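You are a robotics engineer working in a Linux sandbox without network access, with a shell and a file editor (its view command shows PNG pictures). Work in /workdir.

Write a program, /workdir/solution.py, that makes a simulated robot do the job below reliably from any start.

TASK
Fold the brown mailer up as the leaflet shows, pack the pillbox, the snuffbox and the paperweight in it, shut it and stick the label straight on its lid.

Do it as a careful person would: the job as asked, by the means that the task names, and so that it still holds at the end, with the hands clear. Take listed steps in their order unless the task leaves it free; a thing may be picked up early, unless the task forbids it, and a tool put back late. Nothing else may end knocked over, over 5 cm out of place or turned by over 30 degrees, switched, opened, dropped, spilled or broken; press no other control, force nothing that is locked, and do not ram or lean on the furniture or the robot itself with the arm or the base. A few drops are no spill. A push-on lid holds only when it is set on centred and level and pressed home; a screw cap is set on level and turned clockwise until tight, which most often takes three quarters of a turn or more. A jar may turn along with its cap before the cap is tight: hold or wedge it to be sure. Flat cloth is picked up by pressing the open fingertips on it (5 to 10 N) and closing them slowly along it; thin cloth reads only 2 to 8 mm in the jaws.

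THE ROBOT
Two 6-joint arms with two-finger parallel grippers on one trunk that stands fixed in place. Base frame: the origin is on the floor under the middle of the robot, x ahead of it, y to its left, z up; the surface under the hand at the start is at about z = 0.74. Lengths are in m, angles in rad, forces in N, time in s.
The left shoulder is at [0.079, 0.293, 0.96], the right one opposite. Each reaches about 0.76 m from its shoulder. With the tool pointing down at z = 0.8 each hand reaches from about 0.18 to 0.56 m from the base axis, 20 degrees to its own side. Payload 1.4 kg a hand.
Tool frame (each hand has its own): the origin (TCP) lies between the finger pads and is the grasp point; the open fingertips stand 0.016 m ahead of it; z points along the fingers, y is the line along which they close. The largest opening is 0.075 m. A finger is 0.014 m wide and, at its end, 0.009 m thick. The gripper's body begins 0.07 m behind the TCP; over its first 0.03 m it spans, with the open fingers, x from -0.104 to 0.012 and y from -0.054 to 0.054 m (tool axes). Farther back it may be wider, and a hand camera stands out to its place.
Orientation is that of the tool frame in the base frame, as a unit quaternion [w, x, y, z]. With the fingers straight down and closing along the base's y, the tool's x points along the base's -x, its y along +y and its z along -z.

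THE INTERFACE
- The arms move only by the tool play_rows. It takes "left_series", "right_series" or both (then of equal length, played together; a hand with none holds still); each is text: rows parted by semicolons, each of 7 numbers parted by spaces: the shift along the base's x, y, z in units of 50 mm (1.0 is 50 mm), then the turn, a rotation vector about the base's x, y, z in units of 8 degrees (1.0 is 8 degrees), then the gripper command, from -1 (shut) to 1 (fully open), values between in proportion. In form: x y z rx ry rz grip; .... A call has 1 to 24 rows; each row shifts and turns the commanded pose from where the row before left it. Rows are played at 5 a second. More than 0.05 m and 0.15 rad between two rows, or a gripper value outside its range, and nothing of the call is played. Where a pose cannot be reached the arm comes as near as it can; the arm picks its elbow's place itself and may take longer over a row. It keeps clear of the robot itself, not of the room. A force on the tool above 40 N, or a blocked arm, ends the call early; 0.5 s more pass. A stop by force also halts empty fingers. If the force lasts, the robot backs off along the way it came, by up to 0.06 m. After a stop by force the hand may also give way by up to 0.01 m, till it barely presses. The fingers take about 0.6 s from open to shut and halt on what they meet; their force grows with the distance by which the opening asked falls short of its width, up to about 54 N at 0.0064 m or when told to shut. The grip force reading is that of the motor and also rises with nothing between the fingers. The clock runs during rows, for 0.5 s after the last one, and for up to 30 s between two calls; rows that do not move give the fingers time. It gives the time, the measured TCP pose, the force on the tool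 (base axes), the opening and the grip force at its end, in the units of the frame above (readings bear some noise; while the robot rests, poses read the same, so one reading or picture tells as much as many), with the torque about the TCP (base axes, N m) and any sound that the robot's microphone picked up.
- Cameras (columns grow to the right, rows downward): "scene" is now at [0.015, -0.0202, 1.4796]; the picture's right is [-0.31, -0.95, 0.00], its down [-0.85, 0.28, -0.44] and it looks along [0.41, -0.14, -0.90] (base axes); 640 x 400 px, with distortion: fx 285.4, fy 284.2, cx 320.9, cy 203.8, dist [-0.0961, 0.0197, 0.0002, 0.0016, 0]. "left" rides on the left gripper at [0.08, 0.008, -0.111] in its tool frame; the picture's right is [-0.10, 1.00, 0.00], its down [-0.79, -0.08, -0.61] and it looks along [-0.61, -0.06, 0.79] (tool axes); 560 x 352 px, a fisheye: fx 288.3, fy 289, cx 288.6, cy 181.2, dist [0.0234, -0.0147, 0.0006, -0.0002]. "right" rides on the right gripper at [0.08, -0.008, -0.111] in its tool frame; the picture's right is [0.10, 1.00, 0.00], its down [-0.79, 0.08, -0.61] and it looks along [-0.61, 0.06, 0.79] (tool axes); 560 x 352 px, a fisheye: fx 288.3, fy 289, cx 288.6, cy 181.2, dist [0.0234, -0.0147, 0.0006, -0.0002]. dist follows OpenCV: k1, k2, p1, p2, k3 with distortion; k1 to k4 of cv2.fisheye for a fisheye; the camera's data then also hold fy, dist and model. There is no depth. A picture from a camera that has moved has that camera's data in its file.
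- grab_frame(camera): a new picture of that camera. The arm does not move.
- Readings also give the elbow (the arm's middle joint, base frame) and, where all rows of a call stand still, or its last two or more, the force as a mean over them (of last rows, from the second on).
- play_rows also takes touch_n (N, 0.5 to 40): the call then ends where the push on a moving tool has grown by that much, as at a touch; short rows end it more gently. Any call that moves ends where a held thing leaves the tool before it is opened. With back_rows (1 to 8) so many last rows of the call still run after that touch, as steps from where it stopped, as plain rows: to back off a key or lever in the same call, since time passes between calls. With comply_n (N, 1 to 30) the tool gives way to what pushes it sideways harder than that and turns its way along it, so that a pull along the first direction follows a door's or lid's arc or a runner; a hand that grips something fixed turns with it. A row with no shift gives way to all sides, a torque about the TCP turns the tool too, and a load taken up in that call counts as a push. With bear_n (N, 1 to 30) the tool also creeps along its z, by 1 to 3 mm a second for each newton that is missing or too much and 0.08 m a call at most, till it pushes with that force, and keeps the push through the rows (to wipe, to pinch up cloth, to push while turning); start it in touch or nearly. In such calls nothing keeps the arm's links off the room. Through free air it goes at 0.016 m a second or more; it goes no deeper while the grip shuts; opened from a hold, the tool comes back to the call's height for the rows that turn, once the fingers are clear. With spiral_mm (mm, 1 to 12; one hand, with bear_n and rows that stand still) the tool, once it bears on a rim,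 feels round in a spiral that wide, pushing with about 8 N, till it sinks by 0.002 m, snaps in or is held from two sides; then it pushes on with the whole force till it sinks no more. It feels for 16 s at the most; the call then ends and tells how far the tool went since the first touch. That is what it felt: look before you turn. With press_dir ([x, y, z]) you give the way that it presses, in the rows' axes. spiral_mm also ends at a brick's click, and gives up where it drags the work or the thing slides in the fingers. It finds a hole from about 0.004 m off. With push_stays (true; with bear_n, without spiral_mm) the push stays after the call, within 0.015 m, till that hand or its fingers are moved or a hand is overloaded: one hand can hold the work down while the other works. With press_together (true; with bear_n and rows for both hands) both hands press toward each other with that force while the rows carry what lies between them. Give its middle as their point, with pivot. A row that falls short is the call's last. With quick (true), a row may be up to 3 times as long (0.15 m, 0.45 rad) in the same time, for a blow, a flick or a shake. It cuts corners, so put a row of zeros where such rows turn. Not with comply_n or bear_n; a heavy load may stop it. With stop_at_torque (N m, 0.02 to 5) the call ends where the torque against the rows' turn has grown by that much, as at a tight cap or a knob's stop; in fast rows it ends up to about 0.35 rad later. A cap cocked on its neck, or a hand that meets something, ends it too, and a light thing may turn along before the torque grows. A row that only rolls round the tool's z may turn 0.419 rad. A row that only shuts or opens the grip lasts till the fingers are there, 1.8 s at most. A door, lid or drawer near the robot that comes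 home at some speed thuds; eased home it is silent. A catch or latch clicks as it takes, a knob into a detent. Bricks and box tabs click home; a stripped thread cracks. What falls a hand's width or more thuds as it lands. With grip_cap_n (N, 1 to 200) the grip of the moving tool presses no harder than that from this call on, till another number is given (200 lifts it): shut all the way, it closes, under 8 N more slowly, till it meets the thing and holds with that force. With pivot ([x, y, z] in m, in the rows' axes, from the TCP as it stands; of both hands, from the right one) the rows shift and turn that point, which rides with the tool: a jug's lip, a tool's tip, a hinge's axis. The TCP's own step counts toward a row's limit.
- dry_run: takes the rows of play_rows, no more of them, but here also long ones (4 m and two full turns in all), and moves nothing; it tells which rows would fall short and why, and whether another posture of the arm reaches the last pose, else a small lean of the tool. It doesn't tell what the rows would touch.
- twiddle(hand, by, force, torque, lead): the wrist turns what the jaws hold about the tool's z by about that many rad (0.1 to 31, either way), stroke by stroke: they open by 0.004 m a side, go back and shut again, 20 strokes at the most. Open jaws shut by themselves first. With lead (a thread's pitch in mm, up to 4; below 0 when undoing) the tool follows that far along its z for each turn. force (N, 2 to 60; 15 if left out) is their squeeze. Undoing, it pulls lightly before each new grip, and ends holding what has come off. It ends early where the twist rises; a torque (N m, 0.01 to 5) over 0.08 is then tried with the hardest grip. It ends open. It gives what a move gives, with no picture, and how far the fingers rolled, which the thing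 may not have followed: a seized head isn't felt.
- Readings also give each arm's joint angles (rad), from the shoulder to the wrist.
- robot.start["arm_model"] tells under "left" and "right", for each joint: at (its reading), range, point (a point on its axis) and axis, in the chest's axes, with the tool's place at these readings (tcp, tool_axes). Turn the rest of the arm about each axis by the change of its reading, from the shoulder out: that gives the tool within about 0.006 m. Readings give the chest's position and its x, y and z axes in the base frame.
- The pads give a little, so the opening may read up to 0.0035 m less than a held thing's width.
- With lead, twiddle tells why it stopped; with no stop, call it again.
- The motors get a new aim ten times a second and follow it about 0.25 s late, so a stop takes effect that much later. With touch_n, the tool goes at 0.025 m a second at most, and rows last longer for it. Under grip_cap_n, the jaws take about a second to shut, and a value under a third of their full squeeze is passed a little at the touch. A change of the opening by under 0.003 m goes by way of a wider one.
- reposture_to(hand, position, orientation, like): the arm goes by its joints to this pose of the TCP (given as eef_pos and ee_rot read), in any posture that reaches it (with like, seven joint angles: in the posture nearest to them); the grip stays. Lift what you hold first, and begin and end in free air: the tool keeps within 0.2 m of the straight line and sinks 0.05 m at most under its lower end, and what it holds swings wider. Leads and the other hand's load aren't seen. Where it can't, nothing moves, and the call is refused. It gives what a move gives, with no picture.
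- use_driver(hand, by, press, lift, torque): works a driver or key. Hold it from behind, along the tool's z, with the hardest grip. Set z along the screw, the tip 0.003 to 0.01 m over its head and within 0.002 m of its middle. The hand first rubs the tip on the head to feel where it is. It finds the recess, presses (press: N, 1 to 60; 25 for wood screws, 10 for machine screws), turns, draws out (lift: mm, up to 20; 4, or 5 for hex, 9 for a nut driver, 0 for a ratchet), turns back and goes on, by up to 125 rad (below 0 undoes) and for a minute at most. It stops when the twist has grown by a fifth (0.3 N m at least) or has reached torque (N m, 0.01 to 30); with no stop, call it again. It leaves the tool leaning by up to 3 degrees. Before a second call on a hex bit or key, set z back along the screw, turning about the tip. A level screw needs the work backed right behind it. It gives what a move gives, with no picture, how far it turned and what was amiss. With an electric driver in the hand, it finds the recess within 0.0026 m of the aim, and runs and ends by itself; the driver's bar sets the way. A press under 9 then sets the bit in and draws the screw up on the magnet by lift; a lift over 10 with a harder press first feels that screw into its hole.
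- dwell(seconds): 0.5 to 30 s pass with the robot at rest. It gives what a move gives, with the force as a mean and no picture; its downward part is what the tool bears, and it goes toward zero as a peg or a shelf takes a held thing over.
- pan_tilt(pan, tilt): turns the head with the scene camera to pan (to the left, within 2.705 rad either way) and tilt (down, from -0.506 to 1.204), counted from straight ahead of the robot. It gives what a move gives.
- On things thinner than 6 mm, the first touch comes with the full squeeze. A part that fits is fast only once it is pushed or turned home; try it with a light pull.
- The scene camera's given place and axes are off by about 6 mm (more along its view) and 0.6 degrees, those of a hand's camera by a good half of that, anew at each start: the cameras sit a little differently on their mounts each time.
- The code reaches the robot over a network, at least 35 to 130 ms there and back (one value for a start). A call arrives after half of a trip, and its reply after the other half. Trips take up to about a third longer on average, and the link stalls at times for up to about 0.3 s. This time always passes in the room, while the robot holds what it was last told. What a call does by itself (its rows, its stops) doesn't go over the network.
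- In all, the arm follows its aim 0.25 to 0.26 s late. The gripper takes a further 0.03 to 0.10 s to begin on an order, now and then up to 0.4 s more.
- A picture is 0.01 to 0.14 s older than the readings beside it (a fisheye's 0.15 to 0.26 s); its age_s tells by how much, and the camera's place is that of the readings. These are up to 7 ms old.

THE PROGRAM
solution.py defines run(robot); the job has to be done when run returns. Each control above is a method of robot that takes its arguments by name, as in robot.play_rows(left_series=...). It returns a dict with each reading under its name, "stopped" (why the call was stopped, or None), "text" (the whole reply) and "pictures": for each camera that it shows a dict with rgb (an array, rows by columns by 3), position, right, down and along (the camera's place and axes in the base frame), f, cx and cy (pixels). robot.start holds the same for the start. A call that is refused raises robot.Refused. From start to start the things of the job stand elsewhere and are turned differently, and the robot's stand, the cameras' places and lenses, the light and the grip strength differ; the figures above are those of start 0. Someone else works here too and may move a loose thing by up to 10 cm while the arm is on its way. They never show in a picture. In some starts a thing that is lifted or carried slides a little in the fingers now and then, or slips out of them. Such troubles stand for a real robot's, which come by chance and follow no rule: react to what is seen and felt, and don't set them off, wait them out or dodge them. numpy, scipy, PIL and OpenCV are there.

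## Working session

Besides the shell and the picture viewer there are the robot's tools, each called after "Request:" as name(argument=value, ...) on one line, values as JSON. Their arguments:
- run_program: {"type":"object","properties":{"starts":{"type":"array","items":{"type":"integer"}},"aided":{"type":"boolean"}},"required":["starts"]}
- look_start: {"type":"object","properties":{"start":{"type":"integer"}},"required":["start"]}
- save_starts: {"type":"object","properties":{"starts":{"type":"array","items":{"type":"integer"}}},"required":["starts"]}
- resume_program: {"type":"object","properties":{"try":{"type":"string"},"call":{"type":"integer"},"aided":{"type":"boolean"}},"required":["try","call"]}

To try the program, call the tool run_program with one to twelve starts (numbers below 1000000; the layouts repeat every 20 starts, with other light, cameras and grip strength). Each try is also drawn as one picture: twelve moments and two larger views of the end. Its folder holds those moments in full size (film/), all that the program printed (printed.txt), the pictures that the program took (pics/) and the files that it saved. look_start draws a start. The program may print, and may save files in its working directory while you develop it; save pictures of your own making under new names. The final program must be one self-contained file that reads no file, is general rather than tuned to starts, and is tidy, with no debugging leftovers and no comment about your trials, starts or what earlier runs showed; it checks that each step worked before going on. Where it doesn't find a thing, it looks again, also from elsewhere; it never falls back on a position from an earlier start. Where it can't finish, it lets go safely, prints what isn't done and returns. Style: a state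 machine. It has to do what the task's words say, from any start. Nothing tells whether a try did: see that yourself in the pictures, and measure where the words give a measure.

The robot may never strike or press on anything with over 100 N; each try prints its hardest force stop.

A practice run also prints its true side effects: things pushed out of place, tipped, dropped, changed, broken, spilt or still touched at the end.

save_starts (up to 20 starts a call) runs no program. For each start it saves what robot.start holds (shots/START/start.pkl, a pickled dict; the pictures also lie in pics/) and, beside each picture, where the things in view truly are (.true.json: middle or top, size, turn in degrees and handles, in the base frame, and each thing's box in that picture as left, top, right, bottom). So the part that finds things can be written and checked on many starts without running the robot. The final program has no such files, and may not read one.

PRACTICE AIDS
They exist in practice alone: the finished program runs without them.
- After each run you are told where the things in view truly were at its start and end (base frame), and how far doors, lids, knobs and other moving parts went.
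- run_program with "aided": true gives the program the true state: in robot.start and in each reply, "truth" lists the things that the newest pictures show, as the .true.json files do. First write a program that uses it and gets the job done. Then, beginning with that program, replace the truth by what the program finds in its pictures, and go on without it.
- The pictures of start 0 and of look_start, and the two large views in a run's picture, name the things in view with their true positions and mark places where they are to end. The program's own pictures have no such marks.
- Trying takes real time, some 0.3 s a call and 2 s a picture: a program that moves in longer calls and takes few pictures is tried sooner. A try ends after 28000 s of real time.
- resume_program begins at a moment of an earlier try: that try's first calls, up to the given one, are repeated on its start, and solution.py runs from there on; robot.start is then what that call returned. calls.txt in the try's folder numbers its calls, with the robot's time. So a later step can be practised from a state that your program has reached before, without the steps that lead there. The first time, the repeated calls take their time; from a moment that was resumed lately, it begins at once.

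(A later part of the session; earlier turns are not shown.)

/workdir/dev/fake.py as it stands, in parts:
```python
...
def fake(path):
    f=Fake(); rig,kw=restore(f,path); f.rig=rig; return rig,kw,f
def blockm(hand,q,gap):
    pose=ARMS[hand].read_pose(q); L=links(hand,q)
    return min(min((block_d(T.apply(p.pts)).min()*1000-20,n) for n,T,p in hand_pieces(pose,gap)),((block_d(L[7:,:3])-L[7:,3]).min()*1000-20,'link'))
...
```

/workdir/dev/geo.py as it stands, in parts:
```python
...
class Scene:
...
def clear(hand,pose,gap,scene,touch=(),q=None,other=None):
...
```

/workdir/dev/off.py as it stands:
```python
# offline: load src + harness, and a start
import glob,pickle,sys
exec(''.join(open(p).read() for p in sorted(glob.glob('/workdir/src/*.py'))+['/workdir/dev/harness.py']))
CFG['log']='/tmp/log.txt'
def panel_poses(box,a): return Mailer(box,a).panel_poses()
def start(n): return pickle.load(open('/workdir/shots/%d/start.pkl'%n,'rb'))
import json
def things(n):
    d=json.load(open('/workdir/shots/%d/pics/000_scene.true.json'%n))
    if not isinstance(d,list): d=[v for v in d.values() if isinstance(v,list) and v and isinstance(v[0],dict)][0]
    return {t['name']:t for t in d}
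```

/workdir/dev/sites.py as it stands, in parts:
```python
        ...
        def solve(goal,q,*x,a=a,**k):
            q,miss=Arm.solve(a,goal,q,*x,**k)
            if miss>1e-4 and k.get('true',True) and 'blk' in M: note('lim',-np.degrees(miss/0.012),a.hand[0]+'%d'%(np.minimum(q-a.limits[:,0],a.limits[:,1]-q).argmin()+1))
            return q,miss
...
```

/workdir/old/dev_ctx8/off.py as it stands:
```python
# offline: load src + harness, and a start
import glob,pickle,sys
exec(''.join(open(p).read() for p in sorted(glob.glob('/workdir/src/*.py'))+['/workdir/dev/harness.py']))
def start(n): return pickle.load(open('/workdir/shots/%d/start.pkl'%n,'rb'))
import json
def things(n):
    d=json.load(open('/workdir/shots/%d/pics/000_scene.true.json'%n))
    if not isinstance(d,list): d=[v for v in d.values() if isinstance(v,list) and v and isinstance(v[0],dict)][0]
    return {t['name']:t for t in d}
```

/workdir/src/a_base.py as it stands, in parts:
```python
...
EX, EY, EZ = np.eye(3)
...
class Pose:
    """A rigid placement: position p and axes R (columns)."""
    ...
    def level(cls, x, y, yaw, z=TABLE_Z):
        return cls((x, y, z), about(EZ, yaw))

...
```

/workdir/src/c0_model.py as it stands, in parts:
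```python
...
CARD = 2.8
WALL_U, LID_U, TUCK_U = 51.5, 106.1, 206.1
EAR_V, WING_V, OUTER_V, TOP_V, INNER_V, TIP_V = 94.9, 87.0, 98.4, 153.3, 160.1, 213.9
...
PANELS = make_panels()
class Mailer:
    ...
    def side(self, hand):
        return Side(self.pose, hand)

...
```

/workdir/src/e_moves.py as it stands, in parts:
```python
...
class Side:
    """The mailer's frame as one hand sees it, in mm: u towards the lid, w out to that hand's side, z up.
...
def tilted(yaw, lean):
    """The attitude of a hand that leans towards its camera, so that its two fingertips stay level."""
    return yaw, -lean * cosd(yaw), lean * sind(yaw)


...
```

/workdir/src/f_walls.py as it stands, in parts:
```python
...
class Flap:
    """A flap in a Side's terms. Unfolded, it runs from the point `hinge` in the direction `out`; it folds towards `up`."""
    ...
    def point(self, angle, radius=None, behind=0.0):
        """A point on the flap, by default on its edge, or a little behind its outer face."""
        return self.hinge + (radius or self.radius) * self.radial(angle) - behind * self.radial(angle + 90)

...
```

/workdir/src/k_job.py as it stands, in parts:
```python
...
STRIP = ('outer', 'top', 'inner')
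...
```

```bash
cd /workdir; cat dev/fake.py | cut -c1-200 | head -60; grep -n "^def \|^class " dev/geo.py; grep "^==" runs/086_start23/log.txt | cut -c1-60 | tail -9; grep "fold_wing:14" runs/086_start*/log.txt | cut -c10-170
```

```text
exec(open('/workdir/dev/geo.py').read())
class Fake:
    "offline robot: follows commands exactly"
    Refused=Exception
    def __init__(s): s.start=S0; s.rig=None; s.verbose=False
    def play_rows(s,**k):
        if s.verbose:
            for a,b in k.items(): print(a); print(np.array([[float(x) for x in r.split()] for r in b.split(';')])*[50,50,50,8,8,8,1])
        r=dict(s.rig.reply); r['stopped']=None; r['text']=''
        for h in HANDS:
            q=s.rig.row[h].joints; T=s.rig.arms[h].read_pose(q)*TIP.inverse(); x,y,z,w=Rotation.from_matrix(T.R).as_quat()
            r[h+'_eef_pos']=T.p; r[h+'_ee_rot']=[w,x,y,z]; r[h+'_joint angles']=np.insert(q,2,0); r[h+'_finger_gap']=s.rig.row[h].gap
        return r
    def dwell(s,**k): return s.rig.reply
    def pan_tilt(s,**k): return s.rig.reply
def fake(path):
    f=Fake(); rig,kw=restore(f,path); f.rig=rig; return rig,kw,f
def blockm(hand,q,gap):
    pose=ARMS[hand].read_pose(q); L=links(hand,q)
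    return min(min((block_d(T.apply(p.pts)).min()*1000-20,n) for n,T,p in hand_pieces(pose,gap)),((block_d(L[7:,:3])-L[7:,3]).min()*1000-20,'link'))
SCENE=[None]; TOUCH=[()]
def watch(rig,every=2):
    "print worst margins of each play"
    orig=rig.play
    def play(rows,**k):
        n=max(len(r) for r in rows.values()); R={h:(rows[h]+[rows[h][-1]]*n)[:n] if h in rows else [rig.row[h]]*n for h in HANDS}
        W={}
        def note(k,v,i):
            if k not in W or v[0]<W[k][0]: W[k]=(v[0],'%s@%d/%d'%(v[1],i,n))
        for i in sorted(set(list(range(0,n,every))+[n-1])):
            C={}
            for h in HANDS:
                r=R[h][i]; tip,P,A=rig.arms[h].chain(r.joints); d=np.c_[np.cross(A,tip.p-P),A]@r.push/JOINT_STIFFNESS; C[h]=r.joints+d/max(1,np.abs(d).max()/MOST_LEAD)
            for h in rows:
                r=R[h][i]; lim=rig.arms[h].limits; m=np.minimum(C[h]-lim[:,0],lim[:,1]-C[h])
                note(h[0]+'.lim',(np.degrees(m.min()),'j%d'%(m.argmin()+1)),i); note(h[0]+'.block',blockm(h,C[h],r.gap),i)
                o=OTHER[h]; sc=SCENE[0](i/max(n-1,1)) if callable(SCENE[0]) else SCENE[0] or Scene(Pose.level(2,0,0),{})
                c,_=clear(h,rig.arms[h].true_pose(r.joints),r.gap,sc,TOUCH[0],r.joints)
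                note(h[0]+'.table',c['table'],i)
                if SCENE[0]: note(h[0]+'.card',c['card'],i)
            c,_=clear('left',ARMS['left'].read_pose(C['left']),R['left'][i].gap,Scene(Pose.level(2,0,0),{}),(),C['left'],('right',ARMS['right'].read_pose(C['right']),R['right'][i].gap,C['right']))
            note('other',c['other'],i)
            l,r=R['left'][i],R['right'][i]; c,_=clear('left',rig.arms['left'].true_pose(l.joints),l.gap,Scene(Pose.level(2,0,0),{}),(),l.joints,('right',rig.arms['right'].true_pose(r.joints),r.gap,r.j
        import inspect; print('%-16s'%'<'.join(f.function[:9] for f in inspect.stack()[1:3]),fmt({k:v for k,v in W.items() if v[0]<(12 if 'lim' in k or 'card' in k else 25)}))
        return orig(rows,**k)
    rig.play=play
Spy.__getattr__=lambda s,name:getattr(s.r,name)
EMPTY=Scene(Pose.level(2,0,0),{})
def cmdq(h,leg,q=None):
    q=ARMS[h].solve(leg.pose,ARMS[h].home if q is None else q,true=False)[0]; tip,P,A=ARMS[h].chain(q)
    return q,q+np.c_[np.cross(A,tip.p-P),A]@(NO_PUSH if leg.push is None else leg.push)/JOINT_STIFFNESS
def pair(l,r):
    "real and commanded clearance of two legs (left, right)"
    (ql,cl),(qr,cr)=cmdq('left',l),cmdq('right',r); gl,gr=l.gap or 0,r.gap or 0
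    f=lambda a,b:clear('left',ARMS['left'].read_pose(a),gl,EMPTY,(),a,('right',ARMS['right'].read_pose(b),gr,b))[0]['other'][0]+15
    return f(ql,qr),f(cl,cr)
def solo(h,leg,sc,touch=()):
    q,c=cmdq(h,leg); o,_=clear(h,leg.pose,leg.gap or 0,sc,touch,q); o['block']=blockm(h,c,leg.gap or 0); return o
5:def boxpts(x,y,z): return np.array([(a,b,c) for a in x for b in y for c in z],float)
6:def cyl(cx,r,z0,z1): return np.array([(cx+r*np.cos(a),r*np.sin(a),z) for a in np.arange(8)*np.pi/4 for z in (z0,z1)])
7:class Piece:
20:def hand_pieces(pose,gap):
25:def links(hand,q):
32:def _grid(o):
38:class Scene:
43:def block_d(P): return np.maximum(P[:,0]-0.15,P[:,2]-0.84)
44:def clear(hand,pose,gap,scene,touch=(),q=None,other=None):
69:def fmt(c): return ' '.join('%s %d(%s)'%(k,v[0],v[1]) for k,v in c.items())
70:def draw(scene,hands,az,el,size=420,scale=850,centre=None):
90:def sheet(frames,name='/workdir/v/geo.png',views=((0,30),(90,3),(0,89))):
== pack_things from call 378 t=717 real=1270: F=87 B=86 lid=
== pack_things from call 398 t=721 real=1276: F=87 B=86 lid=
== place_box from call 402 t=735 real=1302: F=88 B=86 lid=3 
== fold_wings from call 411 t=764 real=1360: F=88 B=86 lid=4
== fold_wings from call 425 t=794 real=1414: F=88 B=85 lid=4
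== fold_tuck from call 439 t=818 real=1456: F=88 B=83 lid=4 
== shut_lid from call 452 t=853 real=1517: F=88 B=91 lid=38 
== shut_lid from call 471 t=883 real=1566: F=91 B=91 lid=54 
== shut_lid from call 485 t=914 real=1611: F=91 B=91 lid=53 
start21/log.txt:  425 fold_wing:14  l[ 37  71 110] d[ 8 -8 -1] g1 | F=89 B=86 tuck=-14 Lw=144 Rw=1 | (379.0 55.4 5.3) t1
start21/log.txt:  439 fold_wing:14  r[ 33  73 109] d[ 11 -10   0] g2 | F=89 B=86 lid=1 tuck=-13 Lw=84 Rw=141 | (377.8 50.0 -2.3)
start23/log.txt:  416 fold_wing:14  l[ 40  73 112] d[ 3 -9 -2] g1 | F=88 B=86 lid=3 tuck=-13 Lw=144 | (392.7 0.7 2.2) t1
start23/log.txt:  430 fold_wing:14  r[ 40  70 114] d[ 3 -6 -5] g2 | F=88 B=85 lid=1 tuck=-14 Lw=84 Rw=145 | (391.9 -1.4 -1.3) t2
start29/log.txt:  457 fold_wing:14  l[ 34  71 114] d[ 5 -8 -5] g2 | F=89 B=84 lid=5 tuck=-15 Lw=144 Rw=3 | (380.3 45.2 5.2) t2
start29/log.txt:  471 fold_wing:14  r[ 32  73 109] d[  6 -10   0] g1 | F=89 B=82 lid=6 tuck=-15 Lw=84 Rw=141 | (379.0 41.5 -1.8) t1
start30/log.txt:  428 fold_wing:14  l[ 35  68 115] d[ 5 -5 -6] g1 | F=89 B=88 lid=-1 tuck=-16 Lw=146 Rw=1 | (386.2 1.9 2.7) t2
start30/log.txt:  442 fold_wing:14  r[ 37  71 115] d[ 5 -7 -6] g2 | F=89 B=88 tuck=-16 Lw=85 Rw=145 | (387.4 -1.7 -3.3) t1
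start31/log.txt:  426 fold_wing:14  l[ 34  72 114] d[ 8 -9 -5] g2 | F=90 B=86 lid=-1 tuck=-14 Lw=143 Rw=1 | (380.0 1.9 4.2) t3
start31/log.txt:  440 fold_wing:14  r[ 39  70 115] d[ 5 -7 -6] g1 | F=90 B=85 tuck=-15 Lw=83 Rw=144 | (381.4 -1.5 -1.5) t2
start32/log.txt:  440 fold_wing:14  l[ 39  67 113] d[ 8 -3 -4] g2 | F=89 B=86 lid=1 tuck=-15 Lw=146 Rw=1 | (384.7 37.7 4.0) t1
start32/log.txt:  454 fold_wing:14  r[ 37  72 110] d[ 9 -9 -1] g1 | F=89 B=86 lid=2 tuck=-15 Lw=85 Rw=143 | (387.0 32.4 -2.4)
start35/log.txt:  407 fold_wing:14  l[ 33  73 114] d[ 6 -9 -5] g2 | F=88 B=86 tuck=-15 Lw=144 Rw=1 | (386.2 3.9 4.1) t2
start35/log.txt:  421 fold_wing:14  r[ 36  72 118] d[ 7 -8 -8] g2 | F=88 B=85 lid=1 tuck=-16 Lw=84 Rw=143 | (385.1 0.1 -3.5) t3
start39/log.txt:  401 fold_wing:14  l[ 38  70 113] d[ 4 -6 -4] g1 | F=87 B=86 lid=2 tuck=-15 Lw=143 | (390.4 -0.7 7.2) t1
start39/log.txt:  415 fold_wing:14  r[ 36  70 117] d[ 5 -7 -8] g2 | F=86 B=84 lid=1 tuck=-16 Lw=83 Rw=144 | (387.8 -5.5 1.1) t2
```

```bash
cd /workdir; sed -n 38,68p dev/geo.py | cut -c1-220; cat > /tmp/w.py <<'E'
exec(open('/workdir/dev/fake.py').read())
BOX={n:90 for n in PANELS if 'ear' in n or n.split()[-1] in STRIP}|{'front':89,'back':88}
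for hand,yaw,x,y in (('left',0,0.385,0),('right',0,0.385,0),('right',0,0.385,0.05),('left',-10,0.385,0),('left',10,0.385,0),('left',0,0.41,0),('left',0,0.385,0.05)):
  box=Pose.level(x,y,yaw); side=Side(box,hand); print(hand,yaw,x,y)
  for lean,r in ((48,27),(48,35),(56,35),(64,35)):
    wing=Flap(Flap((WALL_U, WING_V, CARD / 2), EX, 108).point(88), EY, r, -EX); out=[]
    q=None
    for a in (0,145,150,155,160):
        pose=side.pose(wing.point(a),tilted(90-a,lean)); sc=Scene(box,BOX|{hand+' wing':a})
        q,miss=ARMS[hand].solve(pose,ARMS[hand].home if q is None else q,true=False); lim=ARMS[hand].limits; m=np.minimum(q-lim[:,0],lim[:,1]-q)
        c,_=clear(hand,pose,0.003,sc,(hand+' wing',),q)
        out.append('%d: c%d(%s) j%d %d b%d'%(a,c['card'][0],c['card'][1][-9:],m.argmin()+1,np.degrees(m.min()),blockm(hand,q,0)[0]))
    print('  ',lean,r,' | '.join(out))
E
python3 /tmp/w.py
```

```text
class Scene:
    def __init__(s,box,angles):
        s.box,s.angles=box,angles; s.poses=panel_poses(box,angles)
        s.pts=np.vstack([s.poses[n].apply(g) for n,g in GRID.items()]); s.own=np.concatenate([[n]*len(g) for n,g in GRID.items()])
        s.up=s.pts[:,2]>TABLE_Z+0.004
def block_d(P): return np.maximum(P[:,0]-0.15,P[:,2]-0.84)
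def clear(hand,pose,gap,scene,touch=(),q=None,other=None):
    "dict of clearances in mm; touch = panels the tips may touch"
    out={}
    q,miss=ARMS[hand].solve(pose,ARMS[hand].home if q is None else q,true=False)
    lim=ARMS[hand].limits; out['reach']=(-miss*1000-5 if miss>1e-3 else np.degrees(np.minimum(q-lim[:,0],lim[:,1]-q).min()),'j%d'%(np.minimum(q-lim[:,0],lim[:,1]-q).argmin()+1))
    pcs=hand_pieces(pose,gap); L=links(hand,q)
    P,own=scene.pts[scene.up],scene.own[scene.up]; free=~np.isin(own,list(touch)); best=(99,'')
    for n,T,p in pcs:
        sel=free if n=='tip' else slice(None)
        if len(P[sel]):
            d=p.sdf(T.local(P[sel]))*1000-1.4
            if n=='finger': d=d+np.where(free,0,4)
            i=d.argmin(); best=min(best,(d[i],n+'/'+own[sel][i]))
    if len(P):
        d=(np.linalg.norm(P[::3,None]-L[:,:3],axis=2)-L[:,3]).min()*1000; best=min(best,(d,'link'))
    out['card']=best
    out['table']=min(((T.apply(p.v)[:,2].min()-TABLE_Z)*1000,n) for n,T,p in pcs if n not in('tip','finger'))
    out['block']=min(min((block_d(T.apply(p.pts)).min()*1000-12,n) for n,T,p in pcs),((block_d(L[7:,:3])-L[7:,3]).min()*1000-12,'link'))
    if other is not None:
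        oh,opose,ogap,oq=other; opcs=hand_pieces(opose,ogap); OL=links(oh,oq); OP=np.vstack([T.apply(p.pts) for n,T,p in opcs]); MP=np.vstack([T.apply(p.pts) for n,T,p in pcs])
        b=min((p.sdf(T.local(OP)).min()*1000,n) for n,T,p in pcs)
        b=min(b,((np.linalg.norm(L[:,None,:3]-OL[:,:3],axis=2)-L[:,None,3]-OL[:,3]).min()*1000,'links'))
        b=min(b,((np.linalg.norm(OP[::2,None]-L[:,:3],axis=2)-L[:,3]).min()*1000,'link'),((np.linalg.norm(MP[::2,None]-OL[:,:3],axis=2)-OL[:,3]).min()*1000,'olink'))
        out['other']=(b[0]-15,b[1])
    return out,q
left 0 0.385 0
   48 27 0: c3(left wing) j5 41 b197 | 145: c-6(body/tuck) j6 10 b136 | 150: c-10(body/tuck) j6 4 b150 | 155: c-16(body/tuck) j4 1 b161 | 160: c-15(body/tuck) j4 1 b168
   48 35 0: c3(left wing) j5 41 b197 | 145: c-3(body/tuck) j6 9 b132 | 150: c-7(body/tuck) j6 3 b146 | 155: c-13(body/tuck) j4 1 b156 | 160: c-15(body/tuck) j4 1 b163
   56 35 0: c3(left wing) j5 32 b183 | 145: c0(body/tuck) j6 2 b131 | 150: c-5(body/tuck) j4 1 b139 | 155: c-11(body/tuck) j4 1 b146 | 160: c-15(body/tuck) j4 1 b153
   64 35 0: c3(left wing) j5 24 b184 | 145: c3(left wing) j4 1 b124 | 150: c-2(body/tuck) j4 1 b130 | 155: c-8(body/tuck) j4 1 b137 | 160: c-15(body/tuck) j4 1 b143
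right 0 0.385 0
   48 27 0: c3(ight wing) j5 41 b197 | 145: c-6(body/tuck) j6 10 b136 | 150: c-10(body/tuck) j6 4 b150 | 155: c-16(body/tuck) j4 1 b161 | 160: c-15(body/tuck) j4 1 b168
   48 35 0: c3(ight wing) j5 41 b197 | 145: c-3(body/tuck) j6 9 b132 | 150: c-7(body/tuck) j6 3 b146 | 155: c-13(body/tuck) j4 1 b156 | 160: c-15(body/tuck) j4 1 b163
   56 35 0: c3(ight wing) j5 32 b183 | 145: c0(body/tuck) j6 2 b131 | 150: c-5(body/tuck) j4 1 b139 | 155: c-11(body/tuck) j4 1 b146 | 160: c-14(body/tuck) j4 1 b153
   64 35 0: c3(ight wing) j5 24 b184 | 145: c3(ight wing) j4 1 b124 | 150: c-2(body/tuck) j4 1 b130 | 155: c-8(body/tuck) j4 1 b137 | 160: c-15(body/tuck) j4 1 b143
right 0 0.385 0.05
   48 27 0: c3(ight wing) j5 43 b194 | 145: c-6(body/tuck) j4 1 b135 | 150: c-10(body/tuck) j4 1 b143 | 155: c-16(body/tuck) j4 1 b150 | 160: c-15(body/tuck) j4 1 b157
   48 35 0: c3(ight wing) j5 42 b195 | 145: c-3(body/tuck) j4 1 b129 | 150: c-7(body/tuck) j4 1 b138 | 155: c-13(body/tuck) j4 1 b145 | 160: c-15(body/tuck) j4 1 b152
   56 35 0: c3(ight wing) j5 34 b180 | 145: c0(body/tuck) j4 1 b124 | 150: c-5(body/tuck) j4 1 b130 | 155: c-11(body/tuck) j4 1 b136 | 160: c-14(body/tuck) j4 1 b143
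   64 35 0: c3(ight wing) j5 26 b170 | 145: c3(ight wing) j4 1 b117 | 150: c-2(body/tuck) j4 1 b122 | 155: c-8(body/tuck) j4 1 b128 | 160: c-15(body/tuck) j4 1 b134
left -10 0.385 0
   48 27 0: c3(left wing) j6 31 b208 | 145: c-6(body/tuck) j6 25 b126 | 150: c-10(body/tuck) j6 18 b138 | 155: c-16(body/tuck) j4 10 b151 | 160: c-15(body/tuck) j4 1 b164
   48 35 0: c3(left wing) j6 30 b208 | 145: c-3(body/tuck) j6 24 b121 | 150: c-7(body/tuck) j6 16 b133 | 155: c-13(body/tuck) j4 8 b146 | 160: c-15(body/tuck) j4 1 b159
   56 35 0: c3(left wing) j6 25 b199 | 145: c0(body/tuck) j6 18 b119 | 150: c-5(body/tuck) j6 10 b132 | 155: c-11(body/tuck) j4 1 b145 | 160: c-15(body/tuck) j4 1 b152
   64 35 0: c3(left wing) j6 19 b195 | 145: c3(left wing) j6 10 b121 | 150: c-2(body/tuck) j6 1 b133 | 155: c-8(body/tuck) j4 1 b139 | 160: c-15(body/tuck) j4 1 b144
left 10 0.385 0
   48 27 0: c3(left wing) j5 44 b174 | 145: c-6(body/tuck) j6 1 b145 | 150: c-10(body/tuck) j6 1 b153 | 155: c-16(body/tuck) j4 1 b161 | 160: c-15(body/tuck) j4 1 b168
   48 35 0: c3(left wing) j5 44 b174 | 145: c-3(body/tuck) j6 1 b140 | 150: c-7(body/tuck) j4 1 b149 | 155: c-13(body/tuck) j4 1 b157 | 160: c-15(body/tuck) j4 1 b165
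   56 35 0: c3(left wing) j5 35 b157 | 145: c0(body/tuck) j6 1 b130 | 150: c-5(body/tuck) j4 1 b138 | 155: c-11(body/tuck) j4 1 b146 | 160: c-15(body/tuck) j4 1 b153
   64 35 0: c3(left wing) j5 27 b150 | 145: c3(left wing) j4 1 b121 | 150: c-2(body/tuck) j4 1 b128 | 155: c-8(body/tuck) j4 1 b135 | 160: c-15(body/tuck) j4 1 b143
left 0 0.41 0
   48 27 0: c3(left wing) j5 41 b204 | 145: c-6(body/tuck) j4 12 b161 | 150: c-10(body/tuck) j4 3 b175 | 155: c-16(body/tuck) j4 1 b182 | 160: c-15(body/tuck) j4 1 b185
   48 35 0: c3(left wing) j5 40 b205 | 145: c-3(body/tuck) j4 10 b157 | 150: c-7(body/tuck) j4 1 b171 | 155: c-13(body/tuck) j4 1 b182 | 160: c-15(body/tuck) j4 1 b185
   56 35 0: c3(left wing) j5 32 b201 | 145: c0(body/tuck) j4 4 b156 | 150: c-5(body/tuck) j4 1 b166 | 155: c-11(body/tuck) j4 1 b171 | 160: c-15(body/tuck) j4 1 b175
   64 35 0: c3(left wing) j5 24 b187 | 145: c3(left wing) j4 1 b151 | 150: c-2(body/tuck) j4 1 b155 | 155: c-8(body/tuck) j4 1 b160 | 160: c-15(body/tuck) j4 1 b164
left 0 0.385 0.05
   48 27 0: c3(left wing) j6 34 b198 | 145: c-6(body/tuck) j6 17 b136 | 150: c-10(body/tuck) j6 11 b150 | 155: c-16(body/tuck) j6 4 b165 | 160: c-15(body/tuck) j6 1 b177
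   48 35 0: c3(left wing) j6 32 b198 | 145: c-3(body/tuck) j6 16 b132 | 150: c-7(body/tuck) j6 9 b146 | 155: c-13(body/tuck) j6 3 b161 | 160: c-15(body/tuck) j6 1 b173
   56 35 0: c3(left wing) j6 28 b194 | 145: c0(body/tuck) j6 9 b131 | 150: c-5(body/tuck) j6 1 b145 | 155: c-11(body/tuck) j4 1 b156 | 160: c-15(body/tuck) j4 1 b164
   64 35 0: c3(left wing) j6 22 b188 | 145: c3(left wing) j6 1 b131 | 150: c-2(body/tuck) j6 1 b137 | 155: c-8(body/tuck) j6 1 b145 | 160: c-15(body/tuck) j6 1 b153
```

```bash
cd /workdir; wc -l src/*.py dev/*.py | tail -50
```

```text
    89 src/j_label.py
    39 src/j_zeyes.py
   297 src/k_job.py
     4 dev/build.py
    25 dev/camx.py
    68 dev/dry.py
    13 dev/e0.py
    31 dev/e1.py
    14 dev/e2.py
    14 dev/e3.py
    58 dev/fake.py
    23 dev/fing.py
    11 dev/fing2.py
    43 dev/fing3.py
    79 dev/fit0.py
    30 dev/fit1.py
    45 dev/fit2.py
    55 dev/fit3.py
    25 dev/fit4.py
    41 dev/fit5.py
    41 dev/fit6.py
    19 dev/g1.py
    11 dev/g10.py
    10 dev/g11.py
    23 dev/g12.py
    20 dev/g13.py
    18 dev/g14.py
    15 dev/g15.py
     8 dev/g2.py
    13 dev/g3.py
    21 dev/g4.py
    15 dev/g5.py
    14 dev/g6.py
    16 dev/g7.py
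    17 dev/g8.py
    10 dev/g9.py
    91 dev/geo.py
   154 dev/harness.py
    31 dev/kin0.py
    11 dev/off.py
    37 dev/opt.py
    15 dev/reach.py
    53 dev/sites.py
     6 dev/sub.py
    11 dev/t1.py
     7 dev/t2.py
    23 dev/top.py
    16 dev/truthgeo.py
    31 dev/x1.py
  3074 total
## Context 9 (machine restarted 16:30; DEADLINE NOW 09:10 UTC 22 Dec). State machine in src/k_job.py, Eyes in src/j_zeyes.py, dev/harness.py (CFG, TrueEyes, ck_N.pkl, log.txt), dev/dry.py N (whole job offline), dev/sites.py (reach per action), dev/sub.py
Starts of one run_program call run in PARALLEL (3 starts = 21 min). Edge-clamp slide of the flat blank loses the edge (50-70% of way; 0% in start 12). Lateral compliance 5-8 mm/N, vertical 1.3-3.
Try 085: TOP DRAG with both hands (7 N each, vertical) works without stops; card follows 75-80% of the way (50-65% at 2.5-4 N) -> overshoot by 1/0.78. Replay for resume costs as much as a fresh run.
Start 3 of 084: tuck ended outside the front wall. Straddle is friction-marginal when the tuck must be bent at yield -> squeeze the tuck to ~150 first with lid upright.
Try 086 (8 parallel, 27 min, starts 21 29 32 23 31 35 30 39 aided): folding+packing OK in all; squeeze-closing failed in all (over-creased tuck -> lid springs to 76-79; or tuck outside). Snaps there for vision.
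```

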